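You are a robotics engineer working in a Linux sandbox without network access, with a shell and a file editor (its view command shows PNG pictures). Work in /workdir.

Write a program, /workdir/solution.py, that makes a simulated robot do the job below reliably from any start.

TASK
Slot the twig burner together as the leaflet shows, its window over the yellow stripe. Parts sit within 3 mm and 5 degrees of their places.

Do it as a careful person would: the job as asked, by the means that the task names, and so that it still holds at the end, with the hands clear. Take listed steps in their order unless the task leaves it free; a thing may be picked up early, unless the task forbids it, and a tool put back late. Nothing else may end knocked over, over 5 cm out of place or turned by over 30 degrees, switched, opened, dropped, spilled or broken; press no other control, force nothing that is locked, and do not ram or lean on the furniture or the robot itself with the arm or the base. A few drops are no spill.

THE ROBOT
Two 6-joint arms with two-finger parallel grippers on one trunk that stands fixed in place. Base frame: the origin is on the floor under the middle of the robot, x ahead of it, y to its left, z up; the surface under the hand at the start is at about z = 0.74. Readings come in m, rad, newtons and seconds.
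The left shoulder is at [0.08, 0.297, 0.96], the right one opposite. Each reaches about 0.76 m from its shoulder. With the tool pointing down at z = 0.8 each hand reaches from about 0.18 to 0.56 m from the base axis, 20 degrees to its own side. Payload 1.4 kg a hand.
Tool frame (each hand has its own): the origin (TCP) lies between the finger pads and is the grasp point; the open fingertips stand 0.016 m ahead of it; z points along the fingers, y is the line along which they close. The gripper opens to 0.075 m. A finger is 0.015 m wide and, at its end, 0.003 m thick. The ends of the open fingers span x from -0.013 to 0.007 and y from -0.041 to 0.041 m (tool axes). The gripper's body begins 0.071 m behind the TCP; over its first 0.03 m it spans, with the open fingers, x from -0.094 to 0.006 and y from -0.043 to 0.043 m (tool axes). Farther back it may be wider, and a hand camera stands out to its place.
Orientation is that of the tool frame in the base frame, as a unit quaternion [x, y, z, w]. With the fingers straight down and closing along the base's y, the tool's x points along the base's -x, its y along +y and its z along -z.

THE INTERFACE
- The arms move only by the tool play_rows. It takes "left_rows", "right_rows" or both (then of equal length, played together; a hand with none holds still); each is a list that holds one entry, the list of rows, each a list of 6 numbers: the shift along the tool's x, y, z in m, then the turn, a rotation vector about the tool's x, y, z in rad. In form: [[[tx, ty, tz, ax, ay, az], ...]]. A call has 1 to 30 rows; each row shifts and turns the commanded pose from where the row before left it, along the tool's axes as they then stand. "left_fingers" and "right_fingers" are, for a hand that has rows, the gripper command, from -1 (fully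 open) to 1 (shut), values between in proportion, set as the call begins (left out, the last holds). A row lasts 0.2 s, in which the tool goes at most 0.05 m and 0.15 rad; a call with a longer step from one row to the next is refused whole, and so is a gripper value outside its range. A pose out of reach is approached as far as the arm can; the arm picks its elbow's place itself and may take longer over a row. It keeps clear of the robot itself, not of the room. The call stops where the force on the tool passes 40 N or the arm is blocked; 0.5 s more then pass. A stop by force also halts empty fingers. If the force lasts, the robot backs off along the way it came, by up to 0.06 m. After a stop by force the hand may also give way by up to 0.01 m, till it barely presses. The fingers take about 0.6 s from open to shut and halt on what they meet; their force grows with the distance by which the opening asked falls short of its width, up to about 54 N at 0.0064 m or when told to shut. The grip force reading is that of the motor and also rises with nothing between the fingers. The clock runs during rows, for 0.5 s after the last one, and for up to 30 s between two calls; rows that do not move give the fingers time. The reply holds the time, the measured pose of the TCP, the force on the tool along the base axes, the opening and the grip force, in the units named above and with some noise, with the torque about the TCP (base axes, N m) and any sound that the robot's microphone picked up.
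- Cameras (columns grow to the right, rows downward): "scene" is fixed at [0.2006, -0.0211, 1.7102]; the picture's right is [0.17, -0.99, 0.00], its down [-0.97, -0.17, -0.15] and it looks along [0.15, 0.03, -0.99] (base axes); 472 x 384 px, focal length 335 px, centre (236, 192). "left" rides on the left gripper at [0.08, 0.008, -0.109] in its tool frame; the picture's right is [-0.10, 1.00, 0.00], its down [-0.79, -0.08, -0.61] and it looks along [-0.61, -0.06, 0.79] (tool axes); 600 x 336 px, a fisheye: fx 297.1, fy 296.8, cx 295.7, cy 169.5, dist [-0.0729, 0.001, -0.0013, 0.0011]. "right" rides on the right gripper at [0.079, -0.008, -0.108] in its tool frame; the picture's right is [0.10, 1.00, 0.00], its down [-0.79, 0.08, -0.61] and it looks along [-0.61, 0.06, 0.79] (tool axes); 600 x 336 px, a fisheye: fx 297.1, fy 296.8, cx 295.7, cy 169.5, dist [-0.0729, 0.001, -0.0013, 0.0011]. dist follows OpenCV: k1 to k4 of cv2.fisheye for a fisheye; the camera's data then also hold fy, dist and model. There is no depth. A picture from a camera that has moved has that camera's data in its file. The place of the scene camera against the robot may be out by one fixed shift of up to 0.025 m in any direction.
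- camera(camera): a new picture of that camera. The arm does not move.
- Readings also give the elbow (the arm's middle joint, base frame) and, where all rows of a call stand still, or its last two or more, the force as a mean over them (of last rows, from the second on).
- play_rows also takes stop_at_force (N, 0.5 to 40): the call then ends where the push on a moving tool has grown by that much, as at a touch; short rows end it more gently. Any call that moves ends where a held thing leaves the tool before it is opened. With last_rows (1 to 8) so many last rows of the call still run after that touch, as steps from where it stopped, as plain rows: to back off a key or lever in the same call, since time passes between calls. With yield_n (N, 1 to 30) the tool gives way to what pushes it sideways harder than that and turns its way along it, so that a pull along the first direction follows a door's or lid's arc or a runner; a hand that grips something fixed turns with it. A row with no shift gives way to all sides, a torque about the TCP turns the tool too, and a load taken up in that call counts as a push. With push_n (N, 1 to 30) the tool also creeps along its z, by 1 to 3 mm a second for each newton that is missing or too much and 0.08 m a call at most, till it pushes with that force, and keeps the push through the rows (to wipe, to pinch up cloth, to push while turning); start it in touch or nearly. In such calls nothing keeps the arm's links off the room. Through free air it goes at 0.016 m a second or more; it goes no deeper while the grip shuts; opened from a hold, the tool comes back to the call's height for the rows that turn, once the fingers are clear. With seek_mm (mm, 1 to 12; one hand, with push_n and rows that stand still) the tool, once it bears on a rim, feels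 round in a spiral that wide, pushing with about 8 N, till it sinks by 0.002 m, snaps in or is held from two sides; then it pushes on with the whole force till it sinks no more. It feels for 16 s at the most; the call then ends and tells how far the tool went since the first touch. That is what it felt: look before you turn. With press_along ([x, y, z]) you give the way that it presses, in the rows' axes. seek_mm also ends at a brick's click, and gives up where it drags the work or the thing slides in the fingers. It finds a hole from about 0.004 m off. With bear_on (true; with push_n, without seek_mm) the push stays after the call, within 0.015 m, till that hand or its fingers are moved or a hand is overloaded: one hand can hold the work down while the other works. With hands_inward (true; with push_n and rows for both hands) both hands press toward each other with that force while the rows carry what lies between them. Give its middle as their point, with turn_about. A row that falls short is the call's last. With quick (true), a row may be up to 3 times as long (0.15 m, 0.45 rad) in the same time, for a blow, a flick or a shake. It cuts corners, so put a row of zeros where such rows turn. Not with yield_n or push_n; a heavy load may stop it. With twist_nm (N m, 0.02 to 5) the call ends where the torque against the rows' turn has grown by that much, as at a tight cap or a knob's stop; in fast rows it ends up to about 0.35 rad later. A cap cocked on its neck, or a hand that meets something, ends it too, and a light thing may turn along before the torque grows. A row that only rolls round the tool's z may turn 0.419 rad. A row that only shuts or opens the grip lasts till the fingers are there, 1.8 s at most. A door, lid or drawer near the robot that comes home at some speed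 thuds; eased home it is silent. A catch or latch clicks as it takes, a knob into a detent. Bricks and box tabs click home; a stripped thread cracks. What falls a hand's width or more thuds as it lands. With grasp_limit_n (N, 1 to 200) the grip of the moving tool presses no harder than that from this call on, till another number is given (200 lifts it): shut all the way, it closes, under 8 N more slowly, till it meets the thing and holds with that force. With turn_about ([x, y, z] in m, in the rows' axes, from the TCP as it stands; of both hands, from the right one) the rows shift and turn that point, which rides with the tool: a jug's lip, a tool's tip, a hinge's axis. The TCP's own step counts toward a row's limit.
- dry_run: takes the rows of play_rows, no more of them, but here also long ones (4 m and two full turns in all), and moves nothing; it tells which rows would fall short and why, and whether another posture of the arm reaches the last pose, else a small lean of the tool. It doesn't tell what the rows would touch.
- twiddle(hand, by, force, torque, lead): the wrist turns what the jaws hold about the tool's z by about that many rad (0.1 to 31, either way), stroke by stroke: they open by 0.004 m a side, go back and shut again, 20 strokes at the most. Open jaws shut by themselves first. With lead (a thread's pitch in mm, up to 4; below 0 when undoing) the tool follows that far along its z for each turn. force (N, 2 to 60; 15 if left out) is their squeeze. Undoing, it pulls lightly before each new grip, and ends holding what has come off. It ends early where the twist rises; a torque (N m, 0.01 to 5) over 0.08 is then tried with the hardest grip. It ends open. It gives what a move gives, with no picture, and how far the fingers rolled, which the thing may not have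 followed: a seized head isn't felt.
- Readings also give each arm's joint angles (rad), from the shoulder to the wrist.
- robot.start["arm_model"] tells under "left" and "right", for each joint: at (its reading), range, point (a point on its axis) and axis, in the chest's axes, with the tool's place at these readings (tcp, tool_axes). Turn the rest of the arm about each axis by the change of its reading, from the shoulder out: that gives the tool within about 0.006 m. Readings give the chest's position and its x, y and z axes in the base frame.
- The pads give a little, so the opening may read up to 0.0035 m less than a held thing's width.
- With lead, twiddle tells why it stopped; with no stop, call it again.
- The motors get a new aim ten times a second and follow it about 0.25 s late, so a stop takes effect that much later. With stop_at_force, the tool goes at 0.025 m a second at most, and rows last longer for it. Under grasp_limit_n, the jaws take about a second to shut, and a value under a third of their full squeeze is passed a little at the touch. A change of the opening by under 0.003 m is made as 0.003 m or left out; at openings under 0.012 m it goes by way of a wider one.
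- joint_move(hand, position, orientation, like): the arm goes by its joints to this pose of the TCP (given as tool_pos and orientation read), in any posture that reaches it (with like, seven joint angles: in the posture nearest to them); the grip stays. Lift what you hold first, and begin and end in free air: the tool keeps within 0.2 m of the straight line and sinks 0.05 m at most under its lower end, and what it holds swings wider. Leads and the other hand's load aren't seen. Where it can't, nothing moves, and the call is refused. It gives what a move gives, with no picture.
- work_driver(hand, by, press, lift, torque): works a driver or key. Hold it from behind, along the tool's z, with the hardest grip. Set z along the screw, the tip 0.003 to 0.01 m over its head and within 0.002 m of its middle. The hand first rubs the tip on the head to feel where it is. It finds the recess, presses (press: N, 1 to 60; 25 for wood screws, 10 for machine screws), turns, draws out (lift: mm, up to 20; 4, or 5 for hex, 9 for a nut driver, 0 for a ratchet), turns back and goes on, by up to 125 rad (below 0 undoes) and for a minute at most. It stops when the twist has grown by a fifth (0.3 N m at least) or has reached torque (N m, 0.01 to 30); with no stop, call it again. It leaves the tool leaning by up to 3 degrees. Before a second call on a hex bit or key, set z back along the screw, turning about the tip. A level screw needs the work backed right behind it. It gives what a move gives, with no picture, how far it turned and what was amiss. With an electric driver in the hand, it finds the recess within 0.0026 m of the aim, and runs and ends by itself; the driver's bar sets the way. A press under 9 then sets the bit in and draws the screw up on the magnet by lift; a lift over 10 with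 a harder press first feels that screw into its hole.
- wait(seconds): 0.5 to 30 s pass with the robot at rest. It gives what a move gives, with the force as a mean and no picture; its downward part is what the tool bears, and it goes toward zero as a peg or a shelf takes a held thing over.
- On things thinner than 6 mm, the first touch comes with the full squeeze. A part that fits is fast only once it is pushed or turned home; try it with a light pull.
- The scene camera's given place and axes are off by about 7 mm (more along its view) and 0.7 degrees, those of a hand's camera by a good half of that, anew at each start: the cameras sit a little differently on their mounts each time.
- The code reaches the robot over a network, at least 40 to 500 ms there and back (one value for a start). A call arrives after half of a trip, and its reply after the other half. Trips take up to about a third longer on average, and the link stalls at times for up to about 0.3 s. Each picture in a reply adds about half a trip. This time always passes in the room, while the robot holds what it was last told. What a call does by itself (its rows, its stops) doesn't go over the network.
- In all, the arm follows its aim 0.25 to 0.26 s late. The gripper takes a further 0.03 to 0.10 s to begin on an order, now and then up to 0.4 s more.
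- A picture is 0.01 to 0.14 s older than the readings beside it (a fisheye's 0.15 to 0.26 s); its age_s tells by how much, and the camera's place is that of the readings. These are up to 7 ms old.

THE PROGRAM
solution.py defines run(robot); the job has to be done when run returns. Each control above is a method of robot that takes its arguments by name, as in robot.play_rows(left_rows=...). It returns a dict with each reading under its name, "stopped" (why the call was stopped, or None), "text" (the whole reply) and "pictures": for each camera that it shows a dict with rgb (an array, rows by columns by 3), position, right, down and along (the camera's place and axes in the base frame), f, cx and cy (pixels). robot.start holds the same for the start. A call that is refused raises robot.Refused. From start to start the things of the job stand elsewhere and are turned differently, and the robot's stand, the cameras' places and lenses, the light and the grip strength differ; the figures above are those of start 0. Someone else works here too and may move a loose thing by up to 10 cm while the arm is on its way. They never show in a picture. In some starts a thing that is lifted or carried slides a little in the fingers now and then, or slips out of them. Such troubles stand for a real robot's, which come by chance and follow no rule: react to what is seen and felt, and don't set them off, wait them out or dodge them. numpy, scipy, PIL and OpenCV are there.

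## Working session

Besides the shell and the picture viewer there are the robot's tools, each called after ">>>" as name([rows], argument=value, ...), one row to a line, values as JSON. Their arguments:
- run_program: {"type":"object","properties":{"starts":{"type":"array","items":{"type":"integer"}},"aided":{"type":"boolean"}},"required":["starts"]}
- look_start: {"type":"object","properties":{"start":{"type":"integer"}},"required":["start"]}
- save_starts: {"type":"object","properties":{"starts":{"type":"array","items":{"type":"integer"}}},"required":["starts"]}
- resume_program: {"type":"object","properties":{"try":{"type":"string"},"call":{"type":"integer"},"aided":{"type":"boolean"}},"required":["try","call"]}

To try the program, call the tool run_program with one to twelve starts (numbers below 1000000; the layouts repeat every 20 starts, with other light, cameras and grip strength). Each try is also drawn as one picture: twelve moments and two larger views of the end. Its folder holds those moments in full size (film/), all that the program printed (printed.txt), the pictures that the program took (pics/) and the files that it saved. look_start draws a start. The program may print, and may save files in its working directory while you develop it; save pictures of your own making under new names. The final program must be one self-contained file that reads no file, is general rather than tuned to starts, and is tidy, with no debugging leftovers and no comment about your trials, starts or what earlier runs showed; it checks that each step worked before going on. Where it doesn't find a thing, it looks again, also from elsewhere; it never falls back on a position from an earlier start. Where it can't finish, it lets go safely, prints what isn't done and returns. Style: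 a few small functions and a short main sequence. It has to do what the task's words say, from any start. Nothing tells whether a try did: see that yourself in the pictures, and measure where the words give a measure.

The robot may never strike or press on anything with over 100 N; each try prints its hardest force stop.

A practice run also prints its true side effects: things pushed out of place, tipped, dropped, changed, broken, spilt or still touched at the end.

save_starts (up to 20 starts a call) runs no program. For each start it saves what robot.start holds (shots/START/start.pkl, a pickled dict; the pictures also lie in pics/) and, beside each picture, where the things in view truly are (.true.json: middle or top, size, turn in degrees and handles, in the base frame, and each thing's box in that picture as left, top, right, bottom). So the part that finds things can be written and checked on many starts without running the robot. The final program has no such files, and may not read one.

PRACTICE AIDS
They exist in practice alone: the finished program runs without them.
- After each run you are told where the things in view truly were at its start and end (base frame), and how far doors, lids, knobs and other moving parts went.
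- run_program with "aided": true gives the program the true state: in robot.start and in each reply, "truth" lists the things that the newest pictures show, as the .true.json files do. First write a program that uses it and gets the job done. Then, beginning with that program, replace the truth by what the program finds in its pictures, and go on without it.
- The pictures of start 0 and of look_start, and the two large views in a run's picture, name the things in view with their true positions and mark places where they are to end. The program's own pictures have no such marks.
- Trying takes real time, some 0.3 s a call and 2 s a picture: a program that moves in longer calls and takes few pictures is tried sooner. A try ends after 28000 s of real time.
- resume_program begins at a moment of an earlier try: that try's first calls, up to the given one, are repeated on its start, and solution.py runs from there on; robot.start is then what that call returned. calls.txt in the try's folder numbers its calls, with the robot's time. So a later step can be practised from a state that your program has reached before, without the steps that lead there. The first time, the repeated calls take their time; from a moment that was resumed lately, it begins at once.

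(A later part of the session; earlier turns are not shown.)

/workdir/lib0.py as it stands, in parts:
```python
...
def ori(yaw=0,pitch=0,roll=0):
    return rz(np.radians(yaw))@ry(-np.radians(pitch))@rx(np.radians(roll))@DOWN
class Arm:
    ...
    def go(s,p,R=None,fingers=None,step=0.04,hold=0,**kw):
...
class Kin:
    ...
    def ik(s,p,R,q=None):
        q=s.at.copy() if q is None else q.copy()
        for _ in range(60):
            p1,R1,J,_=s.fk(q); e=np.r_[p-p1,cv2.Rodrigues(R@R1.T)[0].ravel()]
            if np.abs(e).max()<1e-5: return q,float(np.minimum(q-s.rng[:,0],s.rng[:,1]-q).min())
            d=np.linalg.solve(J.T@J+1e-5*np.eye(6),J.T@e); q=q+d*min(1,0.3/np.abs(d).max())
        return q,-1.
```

```bash
cd /workdir; cat lib0.py > solution.py; cat >> solution.py <<'EOF'
def run(robot):
    L,R=Arm(robot,'left'),Arm(robot,'right')
    KL,KR=Kin(robot.start,'left'),Kin(robot.start,'right')
    log=[]
    def shots(A,K,ys):
        for y in ys:
          for x,z,pitch in ((0.62,1.0,50),(0.595,0.93,45),(0.565,0.88,30)):
            p=np.array([x,y,z]);Rr=ori(0,pitch)
            m=K.ik(p,Rr)[1]
            print(p,pitch,m)
            if m<0.02: continue
            A.go(p,Rr,hold=2)
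            r=robot.camera(camera=A.side); log.append(r)
          A.go([0.5,y,0.98],ori(0,40))
    R.go([0.3,-0.25,0.96],ori(0))
    L.go([0.45,0.25,0.99],ori(0,40))
    shots(L,KL,(0.12,0.2))
    L.go([0.3,0.4,0.96],ori(0))
    R.go([0.45,-0.1,0.99],ori(0,40))
    shots(R,KR,(-0.08,0.0))
    pickle.dump(log,open('log.pkl','wb'))
EOF
python3 -c "
from lib0 import *
d=pickle.load(open('shots/0/start.pkl','rb'))
for side,ys in [('left',(0.12,0.2)),('right',(-0.08,0))]:
  K=Kin(d,side)
  for y in ys:
    for x,z,pitch in ((0.62,1.0,50),(0.595,0.93,45),(0.565,0.88,30),(0.5,0.98,40)):
      print(side,y,x,K.ik(np.array([x,y,z]),ori(0,pitch))[1])
"
```

```text
left 0.12 0.62 0.9351305317220766
left 0.12 0.595 1.0918917073940184
left 0.12 0.565 0.8317552742994376
left 0.12 0.5 0.9013007415802816
left 0.2 0.62 1.0393705107771387
left 0.2 0.595 1.1852259421521993
left 0.2 0.565 0.9328348928320113
left 0.2 0.5 0.9788046459565488
right -0.08 0.62 0.7991362451339638
right -0.08 0.595 1.0194695292900902
right -0.08 0.565 0.7502257931167496
right -0.08 0.5 0.8426053490376563
right 0 0.62 -1.0
right 0 0.595 0.6468403807784376
right 0 0.565 -1.0
right 0 0.5 0.6625441631541493
```

>>> run_program(starts=[0], aided=true)

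```text
start 0: the program ran to its end; ended at 30 s after 28 calls; force stops 0; side effects: none; picture: runs/003_start0/film.png
truly, at the start (base frame, m): side plate middle [0.443, 0.311, 0.808], turned -1.0 degrees; side plate middle [0.442, 0.275, 0.808], turned -1.0 degrees; plain plate middle [0.442, 0.239, 0.801], turned -1.0 degrees; window plate middle [0.441, 0.203, 0.801], turned -1.0 degrees; fire grate middle [0.233, -0.049, 0.752], turned -4.0 degrees; firebrick liner middle [0.51, -0.109, 0.803], turned -91.0 degrees; firebrick liner middle [0.509, -0.161, 0.803], turned -91.0 degrees; flue top middle [0.345, -0.19, 0.75], turned 3.0 degrees; lower pot bar middle [0.229, 0.221, 0.762], turned 8.0 degrees; upper pot bar middle [0.235, 0.181, 0.762], turned 8.0 degrees; plate comb middle [0.442, 0.257, 0.756], turned -91.0 degrees; bar comb middle [0.232, 0.201, 0.749], turned -82.0 degrees; burner foot plate middle [0.375, 0.075, 0.746], turned -90.0 degrees; liner comb middle [0.51, -0.135, 0.752], turned -91.0 degrees; leaflet middle [0.678, 0.067, 0.873], turned -90.0 degrees
truly, at the end (base frame, m): side plate middle [0.443, 0.311, 0.808], turned -1.0 degrees; side plate middle [0.442, 0.275, 0.808], turned -1.0 degrees; plain plate middle [0.442, 0.239, 0.801], turned -1.0 degrees; window plate middle [0.441, 0.203, 0.801], turned -1.0 degrees; fire grate middle [0.233, -0.049, 0.752], turned -4.0 degrees; firebrick liner middle [0.51, -0.109, 0.803], turned -91.0 degrees; firebrick liner middle [0.509, -0.161, 0.803], turned -91.0 degrees; flue top middle [0.345, -0.19, 0.75], turned 3.0 degrees; lower pot bar middle [0.229, 0.221, 0.762], turned 8.0 degrees; upper pot bar middle [0.235, 0.181, 0.762], turned 8.0 degrees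; leaflet middle [0.678, 0.067, 0.873], turned -90.0 degrees; liner comb middle [0.51, -0.135, 0.752], turned -91.0 degrees; burner foot plate middle [0.375, 0.075, 0.746], turned -90.0 degrees; plate comb middle [0.442, 0.257, 0.756], turned -91.0 degrees; bar comb middle [0.232, 0.201, 0.749], turned -82.0 degrees
right t 1.8 err mm [ 2.3  0.1 -1.6] deg [-0.11  0.   -0.23] F [0.0, 0.3, -0.8] w 0.0751 []
left t 3.5 err mm [ 1.2  1.  -1.9] deg [-0.05  0.23  0.47] F [1.3, -0.3, 1.1] w 0.0751 []
[0.62 0.12 1.  ] 50 0.9351305317220766
left t 5.7 err mm [2.1 2.6 2. ] deg [-0.26 -0.31 -0.25] F [-1.3, 1.6, -0.5] w 0.0751 []
[0.595 0.12  0.93 ] 45 1.0918917073940184
left t 7.2 err mm [ 2.6  2.2 -4.5] deg [0.36 0.23 0.03] F [1.6, 0.3, 0.1] w 0.0751 []
[0.565 0.12  0.88 ] 30 0.8317552742994376
left t 8.8 err mm [ 0.8 -0.7  2.9] deg [ 0.03 -0.38 -0.11] F [-0.4, 0.2, -0.3] w 0.0751 []
left t 10.1 err mm [-0.4 -1.7  2.5] deg [0.22 0.01 0.08] F [2.0, -0.8, 0.7] w 0.0751 []
[0.62 0.2  1.  ] 50 1.0393705107771387
left t 11.9 err mm [-3.   0.4 -0.1] deg [-0.04 -0.16  0.36] F [-1.8, 0.4, 0.1] w 0.0751 []
[0.595 0.2   0.93 ] 45 1.1852259421521993
left t 13.4 err mm [1.  0.6 1. ] deg [ 0.38 -0.18  0.28] F [2.2, 0.3, 0.0] w 0.0751 []
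[0.565 0.2   0.88 ] 30 0.9328348928320113
left t 15.1 err mm [ 1.5 -0.5  3. ] deg [ 0.2  -0.74 -0.3 ] F [-0.4, -0.2, -0.7] w 0.0751 []
left t 16.3 err mm [ 1.8 -1.2 -2.1] deg [ 0.19 -0.13 -0.18] F [0.3, 0.4, -0.2] w 0.0751 []
left t 18.5 err mm [ 2.9 -1.3  1.3] deg [ 0.23 -0.57  0.11] F [-0.6, -1.5, -0.3] w 0.0751 []
right t 20.2 err mm [-0.3 -1.6 -2.4] deg [0.22 0.38 0.08] F [-1.6, -2.5, -0.6] w 0.0751 []
[ 0.62 -0.08  1.  ] 50 0.7991362451339638
right t 22.2 err mm [-3.7  0.7  4.7] deg [ 0.26 -0.31 -0.01] F [-1.5, -0.2, -0.7] w 0.0751 []
[ 0.595 -0.08   0.93 ] 45 1.0194695292900902
right t 23.7 err mm [-2.1 -0.4 -3.9] deg [-0.74  0.44 -0.31] F [0.5, 0.5, -0.1] w 0.0751 []
[ 0.565 -0.08   0.88 ] 30 0.7502257931167496
right t 25.4 err mm [-1.6  0.3  2. ] deg [-0.14 -0.27  0.08] F [-1.4, -1.1, 0.0] w 0.0751 []
right t 26.7 err mm [-3.   0.7  3.9] deg [ 0.43 -0.24  0.16] F [0.8, 0.4, -0.1] w 0.0751 []
[0.62 0.   1.  ] 50 -1.0
[0.595 0.    0.93 ] 45 0.6468403807784376
right t 28.4 err mm [-1.2 -3.3  1.9] deg [0.17 0.23 0.19] F [-1.7, -1.2, -0.9] w 0.0751 []
[0.565 0.    0.88 ] 30 -1.0
right t 29.8 err mm [ 3.2 -4.2 -1.4] deg [-0.03 -0.13 -0.25] F [-2.3, -1.9, -1.6] w 0.0751 []
```

```bash
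cd /workdir; python3 -c "
from lib0 import *
log=pickle.load(open('runs/003_start0/log.pkl','rb'))
ims=[list(r['pictures'].values())[0]['rgb'][::-1,::-1,::-1] for r in log]
ims+=[np.zeros_like(ims[0])]*2
cv2.imwrite('view/leaf.png',np.vstack([np.hstack(ims[i:i+3]) for i in range(0,12,3)]))
"
```

```text
(no output)
```

View /workdir/view/leaf.png

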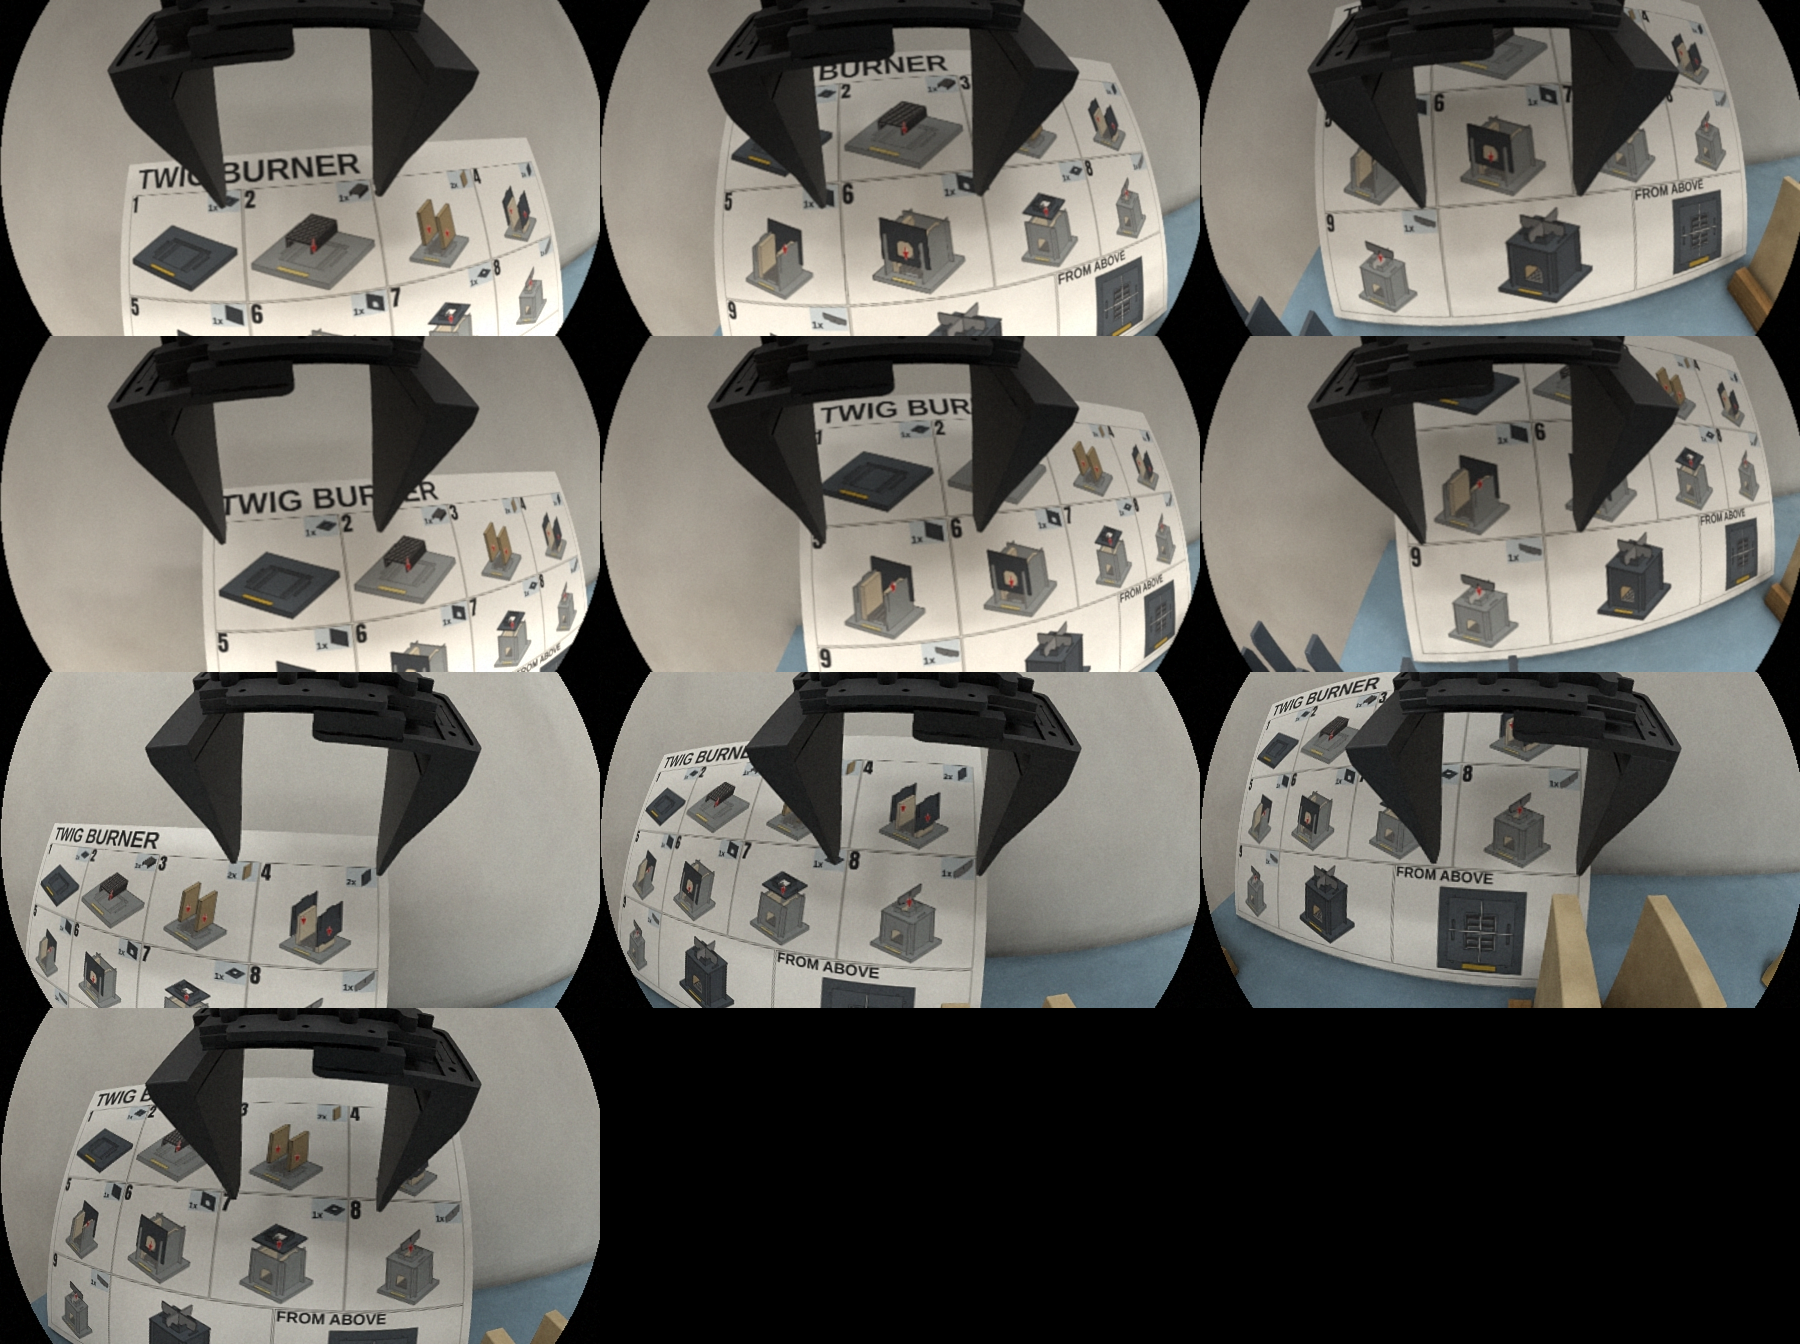

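```bash
cd /workdir; python3 -c "
from lib0 import *
log=pickle.load(open('runs/003_start0/log.pkl','rb'))
ims=[list(r['pictures'].values())[0]['rgb'][::-1,::-1,::-1] for r in log]
def crop(i,x,y,w=70):
    c=ims[i][max(0,y-55):y+55,x-w:x+w]; c=cv2.resize(c,(2*w*4,440),interpolation=cv2.INTER_CUBIC); return (255*(c/255.)**0.7).astype(np.uint8)
P=[crop(3,280,250),crop(1,305,130),crop(9,285,145),crop(7,310,145),crop(5,275,155),crop(1,315,248),crop(9,278,265),crop(7,308,245),crop(5,280,272),crop(2,348,255),crop(8,283,258),crop(2,303,152)]
cv2.imwrite('view/leaf2.png',np.vstack([np.hstack(P[i:i+3]) for i in range(0,12,3)]))
"
```

```text
(no output)
```

View /workdir/view/leaf2.png

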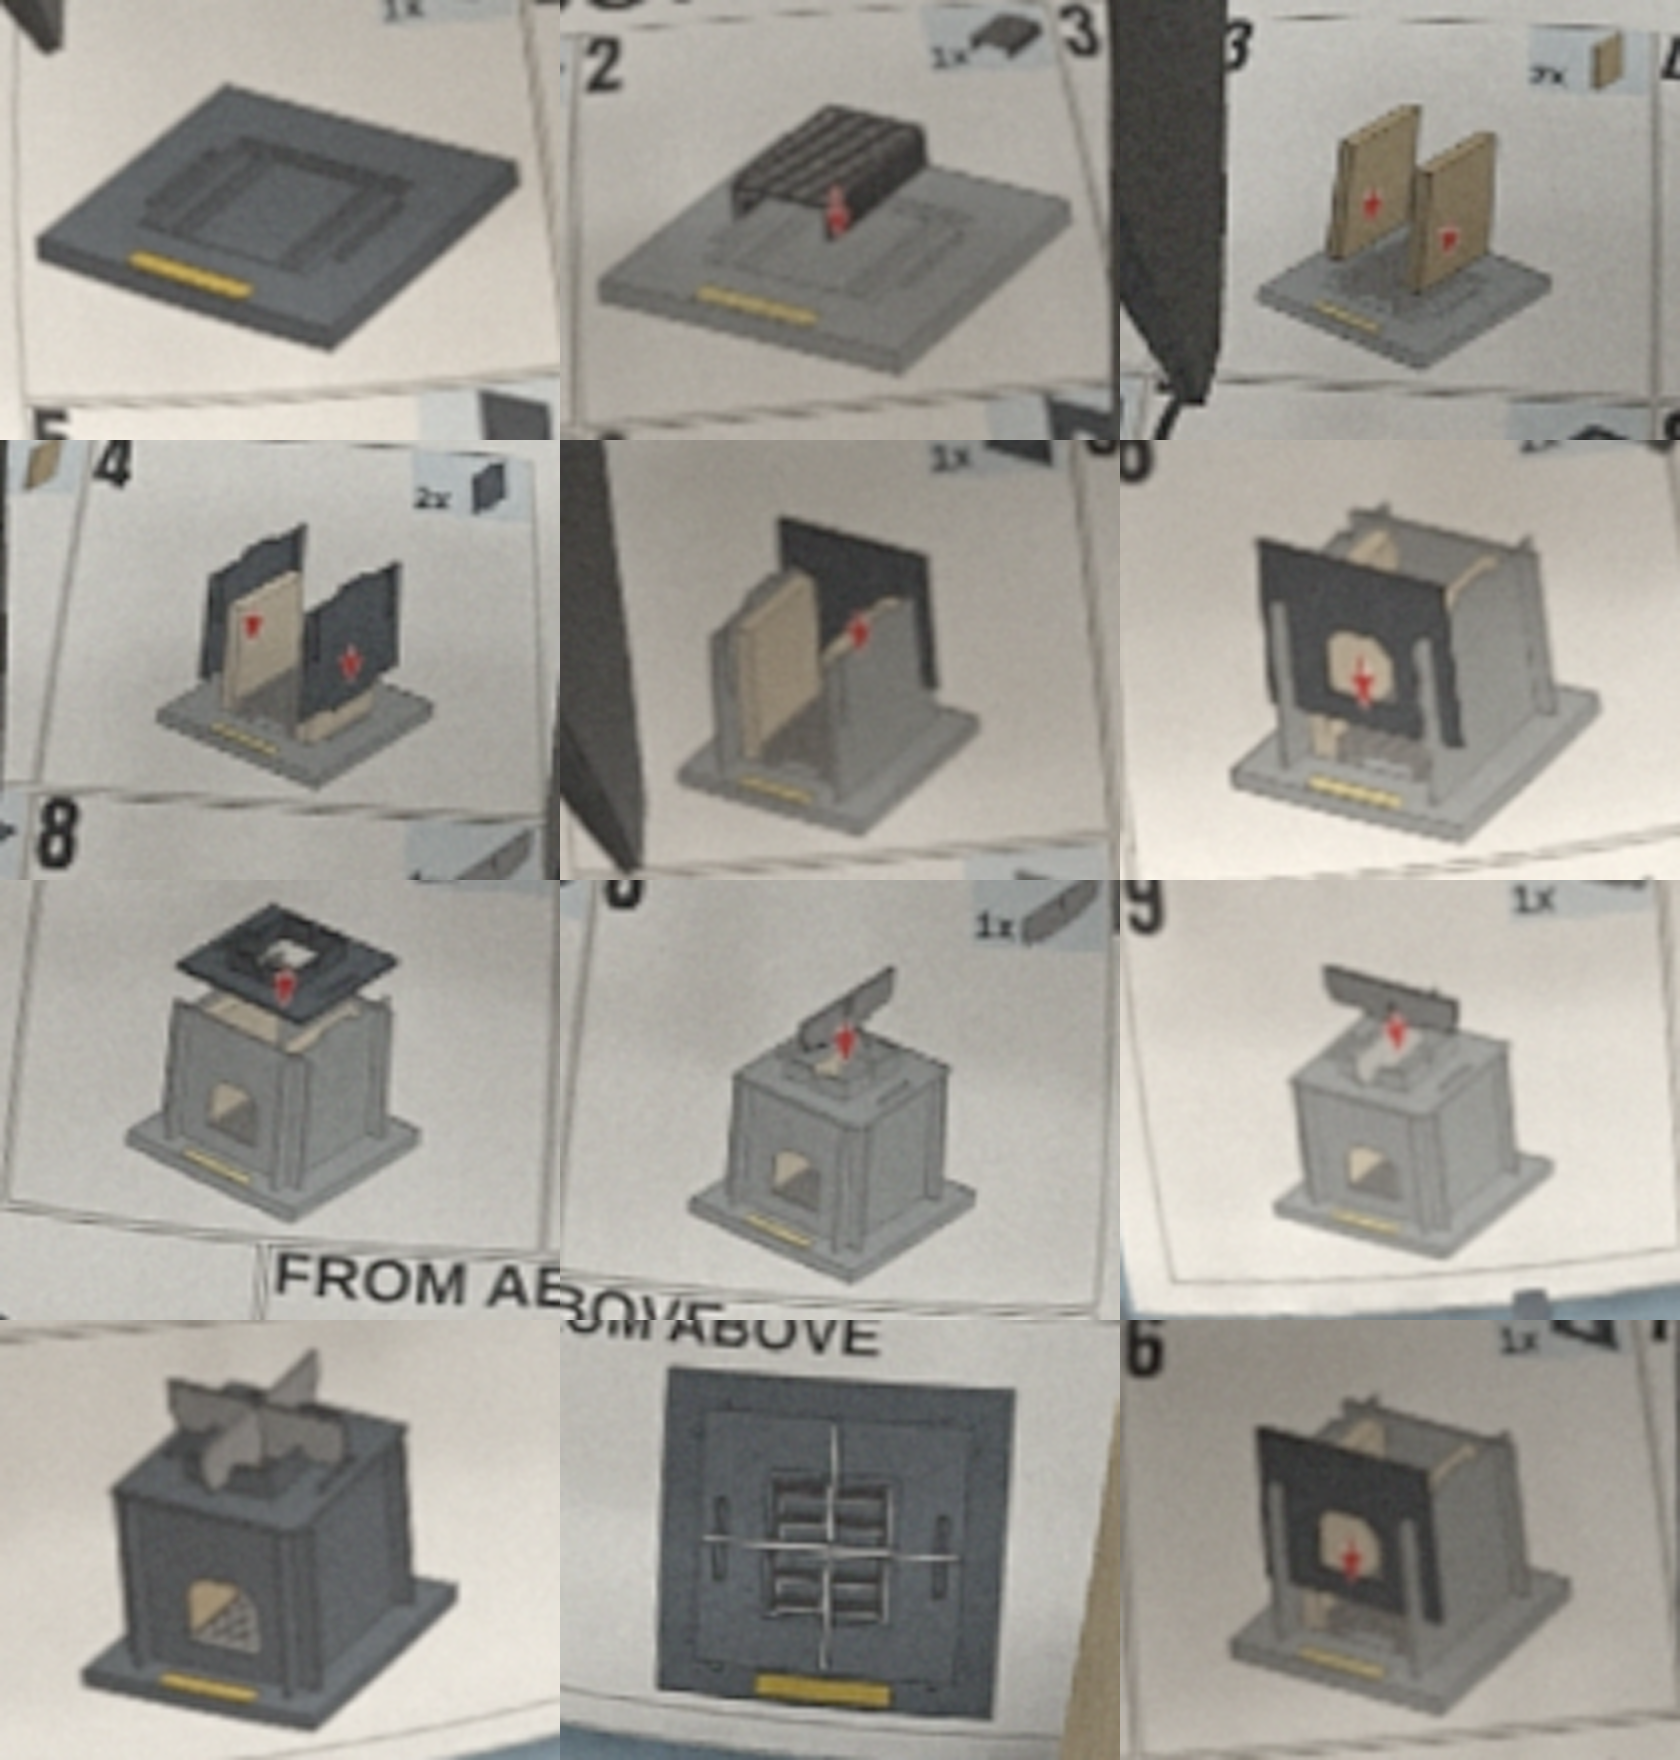

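```bash
cd /workdir; cat >> lib0.py <<'EOF'
CAMP={'left':np.array([0.08,0.008,-0.109]),'right':np.array([0.079,-0.008,-0.108])}
def view_pose(side,target,yaw,pitch,dist,off=14,roll=0):
    R=ori(yaw,pitch,roll); a=np.radians(37.6-off)
    d=np.array([-np.sin(a),0,np.cos(a)])
    return np.array(target)-R@(CAMP[side]+d*dist),R
def truth_of(r):
    T={}
    t=r['truth']
    t=t['things'] if isinstance(t,dict) else t
    for x in t: T.setdefault(x['name'],[]).append(x)
    return T
EOF
cat lib0.py > solution.py; cat >> solution.py <<'EOF'
def run(robot):
    L,R=Arm(robot,'left'),Arm(robot,'right')
    K={'left':Kin(robot.start,'left'),'right':Kin(robot.start,'right')}
    print(robot.start['truth'])
    T=truth_of(robot.start)
    log=[]
    def shot(A,tgt,yaw,pitch,dist,off=14,roll=0):
        p,Rr=view_pose(A.side,tgt,yaw,pitch,dist,off,roll)
        m=K[A.side].ik(p,Rr)[1]
        print(np.round(p,3),m)
        if m<0.02: return
        A.go(p,Rr,hold=3)
        r=robot.camera(camera=A.side); r['pose']=A.r; log.append(r)
    c=lambda n:np.array(T[n][0]['centre'])
    R.go([0.3,-0.35,0.96],ori(0))
    L.go([0.3,0.15,0.96],ori(0))
    f=c('burner foot plate')
    shot(L,f,0,0,0.24)
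    shot(L,f,0,-10,0.2)
    shot(L,f,0,0,0.17)
    shot(L,f,-45,0,0.2)
    shot(L,f,-90,0,0.2)
    shot(L,f,-90,-10,0.17)
    L.go([0.35,0.1,0.9],ori(0))
    b=c('bar comb')
    L.go([0.25,0.2,0.92],ori(0))
    shot(L,b,0,0,0.2)
    shot(L,b,-45,0,0.19)
    shot(L,b,-82,10,0.18)
    shot(L,b,-82,25,0.18)
    L.go([0.25,0.2,0.94],ori(0))
    pc=c('plate comb')+[0,0,0.09]
    shot(L,pc,0,0,0.2)
    shot(L,pc,-45,10,0.2)
    shot(L,pc,-90,25,0.2)
    shot(L,pc,45,20,0.2)
    shot(L,pc,80,25,0.2)
    L.go([0.3,0.4,0.96],ori(0))
    g=c('flue top')
    shot(R,g,0,-10,0.2)
    shot(R,g,0,10,0.18)
    shot(R,g,45,10,0.18)
    shot(R,g,90,10,0.18)
    g=c('fire grate')
    shot(R,g,90,0,0.18)
    shot(R,g,45,10,0.18)
    shot(R,g,0,0,0.18)
    R.go([0.35,-0.15,0.94],ori(0))
    g=c('liner comb')+[0,0,0.08]
    shot(R,g,0,20,0.2)
    shot(R,g,45,25,0.2)
    R.go([0.35,-0.05,0.96],ori(45,20))
    shot(R,pc-[0,0.05,0.04],70,40,0.22)
    shot(R,pc-[0,0.05,0.04],60,40,0.2)
    pickle.dump(log,open('log.pkl','wb'))
EOF
```

```text
(no output)
```

>>> run_program(starts=[0], aided=true)

```text
start 0: the program ran to its end; ended at 78 s after 60 calls; force stops 0; side effects: none; picture: runs/004_start0/film.png
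truly, at the start (base frame, m): side plate middle [0.443, 0.311, 0.808], turned -1.0 degrees; side plate middle [0.442, 0.275, 0.808], turned -1.0 degrees; plain plate middle [0.442, 0.239, 0.801], turned -1.0 degrees; window plate middle [0.441, 0.203, 0.801], turned -1.0 degrees; fire grate middle [0.233, -0.049, 0.752], turned -4.0 degrees; firebrick liner middle [0.51, -0.109, 0.803], turned -91.0 degrees; firebrick liner middle [0.509, -0.161, 0.803], turned -91.0 degrees; flue top middle [0.345, -0.19, 0.75], turned 3.0 degrees; lower pot bar middle [0.229, 0.221, 0.762], turned 8.0 degrees; upper pot bar middle [0.235, 0.181, 0.762], turned 8.0 degrees; plate comb middle [0.442, 0.257, 0.756], turned -91.0 degrees; bar comb middle [0.232, 0.201, 0.749], turned -82.0 degrees; burner foot plate middle [0.375, 0.075, 0.746], turned -90.0 degrees; liner comb middle [0.51, -0.135, 0.752], turned -91.0 degrees; leaflet middle [0.678, 0.067, 0.873], turned -90.0 degrees
truly, at the end (base frame, m): side plate middle [0.443, 0.311, 0.808], turned -1.0 degrees; side plate middle [0.442, 0.275, 0.808], turned -1.0 degrees; plain plate middle [0.442, 0.239, 0.801], turned -1.0 degrees; window plate middle [0.441, 0.203, 0.801], turned -1.0 degrees; fire grate middle [0.233, -0.049, 0.752], turned -4.0 degrees; firebrick liner middle [0.51, -0.109, 0.803], turned -91.0 degrees; firebrick liner middle [0.509, -0.161, 0.803], turned -91.0 degrees; flue top middle [0.345, -0.19, 0.75], turned 3.0 degrees; lower pot bar middle [0.229, 0.221, 0.762], turned 8.0 degrees; upper pot bar middle [0.235, 0.181, 0.762], turned 8.0 degrees; burner foot plate middle [0.375, 0.075, 0.746], turned -90.0 degrees; plate comb middle [0.442, 0.257, 0.756], turned -91.0 degrees; bar comb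 middle [0.232, 0.201, 0.749], turned -82.0 degrees; leaflet middle [0.678, 0.067, 0.873], turned -90.0 degrees; liner comb middle [0.51, -0.135, 0.752], turned -91.0 degrees
 31.5 err mm [ 21.3 -50.6  -6.8] deg [17.17  4.61 10.25] F [-1.9, 1.3, -1.0] w 0.0751 []
[0.442 0.249 0.92 ] 0.252426384554322
left t 33.3 err mm [ -1.2 -13.4  -0.3] deg [17.05  4.03 10.71] F [2.8, -1.3, 0.8] w 0.0751 []
[0.427 0.261 0.919] 0.5040359893115203
left t 36.0 err mm [ -3.1 -14.9  -1. ] deg [17.63  5.   10.73] F [-0.2, 0.6, -0.7] w 0.0751 []
[0.434 0.288 0.913] 0.35950922147825537
left t 38.7 err mm [ -7.7 -17.    8.5] deg [17.53  4.26 10.57] F [0.0, 0.8, -0.5] w 0.0751 []
[0.43  0.233 0.916] 0.6000949582578544
left t 44.0 err mm [  0.2 -13.3  -7.2] deg [16.9   4.7  10.54] F [-0.9, 0.9, 0.0] w 0.0751 []
[0.444 0.225 0.913] 0.2996204492406622
left t 45.6 err mm [-4.8 -7.1 -8.4] deg [14.54  6.47 -1.19] F [-0.2, 0.7, -0.1] w 0.0751 []
left t 48.9 err mm [  8.8 -24.6  47.8] deg [14.94  6.9  -1.03] F [-1.1, 0.4, -1.0] w 0.0751 []
[ 0.357 -0.182  0.824] 0.5294467167151724
right t 51.3 err mm [ 3.2 -1.5 -1.9] deg [-0.24 -0.24 -0.09] F [0.1, 0.2, 0.2] w 0.0751 []
[ 0.342 -0.182  0.807] 0.9173262374486622
right t 53.2 err mm [ 0.5 -1.2 -2.4] deg [ 0.01  0.36 -0.11] F [0.5, 0.3, -0.9] w 0.0751 []
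[ 0.337 -0.187  0.807] 0.8893159035798064
right t 55.8 err mm [ 1.5 -2.6 -0.9] deg [-0.38  0.06 -0.69] F [0.9, 0.1, -0.4] w 0.0751 []
[ 0.337 -0.193  0.807] 0.8735655557842774
right t 58.5 err mm [ 1.  -1.3 -0.8] deg [ 0.06 -0.13 -0.42] F [0.8, -0.3, -0.1] w 0.0751 []
[ 0.225 -0.042  0.809] 0.8261574514066797
right t 60.8 err mm [ 1.2 -1.5  0.8] deg [0.41 0.24 0.32] F [-0.7, -0.8, -0.3] w 0.0751 []
[ 0.225 -0.046  0.809] 0.9106052275703003
right t 63.5 err mm [-0.8 -0.8 -0.9] deg [-0.47  0.36  0.3 ] F [0.2, 0.6, -0.4] w 0.0751 []
[ 0.24  -0.041  0.809] 0.8290441653980666
right t 66.1 err mm [0.9 0.  1.8] deg [ 0.23 -0.34  0.11] F [-0.8, 0.0, -0.1] w 0.0751 []
right t 68.0 err mm [ 0.8 -1.6  1. ] deg [-0.23 -0.46 -0.34] F [-2.1, -1.3, -1.8] w 0.0751 []
[ 0.483 -0.127  0.902] 0.6639697424474715
right t 70.0 err mm [-1.8  1.   2.2] deg [0.11 0.19 0.02] F [-0.9, 0.0, -0.1] w 0.0751 []
[ 0.481 -0.153  0.9  ] 0.8193954887472679
right t 72.6 err mm [ 0.1 -0.3 -3. ] deg [-0.12  0.22 -0.31] F [1.1, 0.4, 0.8] w 0.0751 []
right t 74.3 err mm [ 0.   1.7 -7.9] deg [-0.15  0.51  0.01] F [-1.2, -0.9, -1.2] w 0.0751 []
[0.412 0.147 0.872] 1.1080083990447196
right t 76.7 err mm [ 3.2 -5.8  0.2] deg [-0.36  0.06 -0.45] F [-0.2, -1.2, 0.4] w 0.0751 []
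[0.41  0.168 0.863] 1.1296664112247368
right t 78.3 err mm [ 0.8 -4.9  1.1] deg [-0.31 -0.07  0.2 ] F [0.4, -1.8, -0.9] w 0.0751 []
```

```bash
cd /workdir; cut -c1-250 runs/004_start0/printed.txt | head -32; python3 -c "
from lib0 import *
log=pickle.load(open('runs/004_start0/log.pkl','rb'))
for i,r in enumerate(log[:11]):
    print(i,[l for l in r['pose']['text'].split('\n') if 'reach' in l or 'left_joint' in l])
ims=[(255*(list(r['pictures'].values())[0]['rgb'][::-1,::-1,::-1]/255.)**0.7).astype(np.uint8) for r in log]
print(len(ims))
ims+=[np.zeros_like(ims[0])]*12
for k in range(3):
  cv2.imwrite(f'view/c{k}.png',np.vstack([np.hstack(ims[i:i+3]) for i in range(k*12,k*12+12,3)]))
"
```

```text
[{'name': 'side plate', 'centre': [0.443, 0.311, 0.808], 'size': [0.124, 0.003, 0.124], 'yaw': -1.0, 'tilt': 0, 'foot_top_z': [0.746, 0.87]}, {'name': 'side plate', 'centre': [0.442, 0.275, 0.808], 'size': [0.124, 0.003, 0.124], 'yaw': -1.0, 'tilt': 
right t 2.4 err mm [ 1.1 -1.1 -0.7] deg [-0.34  0.23 -0.23] F [-2.2, 0.7, -1.7] w 0.0751 []
left t 3.7 err mm [1.1 0.8 0. ] deg [ 0.    0.23 -0.23] F [1.8, -0.9, 0.9] w 0.0751 []
[0.359 0.067 0.857] 0.5157144163591234
left t 5.7 err mm [ 1.3  0.5 -1. ] deg [-0.34  0.11 -0.11] F [-0.5, 1.5, 0.1] w 0.0751 []
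[0.388 0.067 0.819] 0.3336482736152864
left t 7.4 err mm [ 1.7 -0.8 -1.5] deg [-0.01 -0.36 -0.11] F [-0.9, 1.2, -0.1] w 0.0751 []
[0.387 0.067 0.793] 0.6544608862957589
left t 9.1 err mm [ 0.6 -0.1 -2.8] deg [ 0.23  0.34 -0.34] F [1.5, -0.7, -0.4] w 0.0751 []
[0.369 0.069 0.82 ] 0.596590686062752
left t 11.8 err mm [ 0.3 -0.5 -2.6] deg [0.04 0.11 0.59] F [0.9, -0.6, -0.1] w 0.0751 []
[0.367 0.075 0.82 ] 0.6524766526253822
left t 14.4 err mm [ 0.4  0.5 -3.3] deg [0.32 0.32 0.49] F [0.6, -1.3, 0.7] w 0.0751 []
[0.367 0.055 0.79 ] 0.5267244544676075
left t 16.1 err mm [ 1.4 -0.9  0.7] deg [-0.26 -0.32 -0.11] F [-0.4, 1.1, 0.1] w 0.0751 []
left t 19.6 err mm [ 0.1 -0.9 -3.2] deg [ 0.11 -0.11 -0.34] F [0.8, -0.9, -0.5] w 0.0751 []
left t 20.9 err mm [-1.  -1.2 -3.5] deg [0.34 0.   0.  ] F [1.6, -2.2, 1.0] w 0.0751 []
[0.232 0.193 0.823] 0.6558180221282561
left t 22.7 err mm [-1.4 -1.3 -0.1] deg [ 0.11 -0.34 -0.11] F [1.3, 0.6, 0.9] w 0.0751 []
[0.229 0.193 0.814] 0.6494278461836811
left t 25.4 err mm [ 1.3 -0.4 -0.7] deg [-0.04 -0.11  0.48] F [0.4, 0.2, 0.3] w 0.0751 []
[0.224 0.202 0.805] 0.4411235886630287
left t 27.4 err mm [ 0.6 -1.5  2. ] deg [ 2.87  1.6  10.84] F [0.1, -0.6, -0.2] w 0.0751 []
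[0.222 0.216 0.803] 0.2847206923865673
left t 28.3 err mm [  2.5 -15.9   4.3] deg [17.65  5.08 10.55] F [0.3, -0.2, 0.0] w 0.0751 []
left t 31.5 err mm [ 21.3 -50.6  -6.8] deg [17.17  4.61 10.25] F [-1.9, 1.3, -1.0] w 0.0751 []
[0.442 0.249 0.92 ] 0.252426384554322
left t 33.3 err mm [ -1.2 -13.4  -0.3] deg [17.05  4.03 10.71] F [2.8, -1.3, 0.8] w 0.0751 []
[0.427 0.261 0.919] 0.5040359893115203
left t 36.0 err mm [ -3.1 -14.9  -1. ] deg [17.63  5.   10.73] F [-0.2, 0.6, -0.7] w 0.0751 []
[0.434 0.288 0.913] 0.35950922147825537
left t 38.7 err mm [ -7.7 -17.    8.5] deg [17.53  4.26 10.57] F [0.0, 0.8, -0.5] w 0.0751 []
0 ['left_joint angles: [0.592, 0.628, 0.0, 1.494, 1.018, 1.566, 0.59]']
1 ['left_joint angles: [0.529, 0.934, 0.0, 1.155, 1.197, 1.487, 0.52]']
2 ['left_joint angles: [0.56, 0.824, 0.0, 1.436, 0.89, 1.571, 0.557]']
3 ['left_joint angles: [0.654, 0.738, 0.0, 1.47, 0.935, 1.571, -0.12]']
4 ['left_joint angles: [0.717, 0.667, 0.0, 1.597, 0.885, 1.571, -0.846]']
5 ['left_joint angles: [0.801, 0.876, 0.0, 1.381, 1.004, 1.693, -0.764]']
6 ['left_joint angles: [0.471, 0.091, 0.0, 2.403, 0.644, 1.574, 0.469]']
7 ['left_joint angles: [0.602, 0.136, 0.0, 2.402, 0.6, 1.571, -0.175]']
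8 ['left_joint angles: [0.609, 0.009, 0.0, 2.555, 0.492, 1.487, -0.628]', "left hand out of reach, approached as far as the arm can: row 5 (row 5: the arm would meet the robot's body; short by 0.002 m and 0.087 rad)"]
9 ['left_joint angles: [0.609, 0.01, 0.0, 2.555, 0.492, 1.489, -0.628]', "left hand out of reach, approached as far as the arm can: row 1 (row 1: the arm would meet the robot's body; short by 0.005 m and 0.087 rad)"]
10 ['left_joint angles: [0.23, 0.813, 0.0, 0.963, 1.529, 1.827, 0.438]', 'left hand out of reach, approached as far as the arm can: row 5 (row 5: joint 4 at its end (1 is at the shoulder); short by 0.01 m and 0.0 rad)']
26
```

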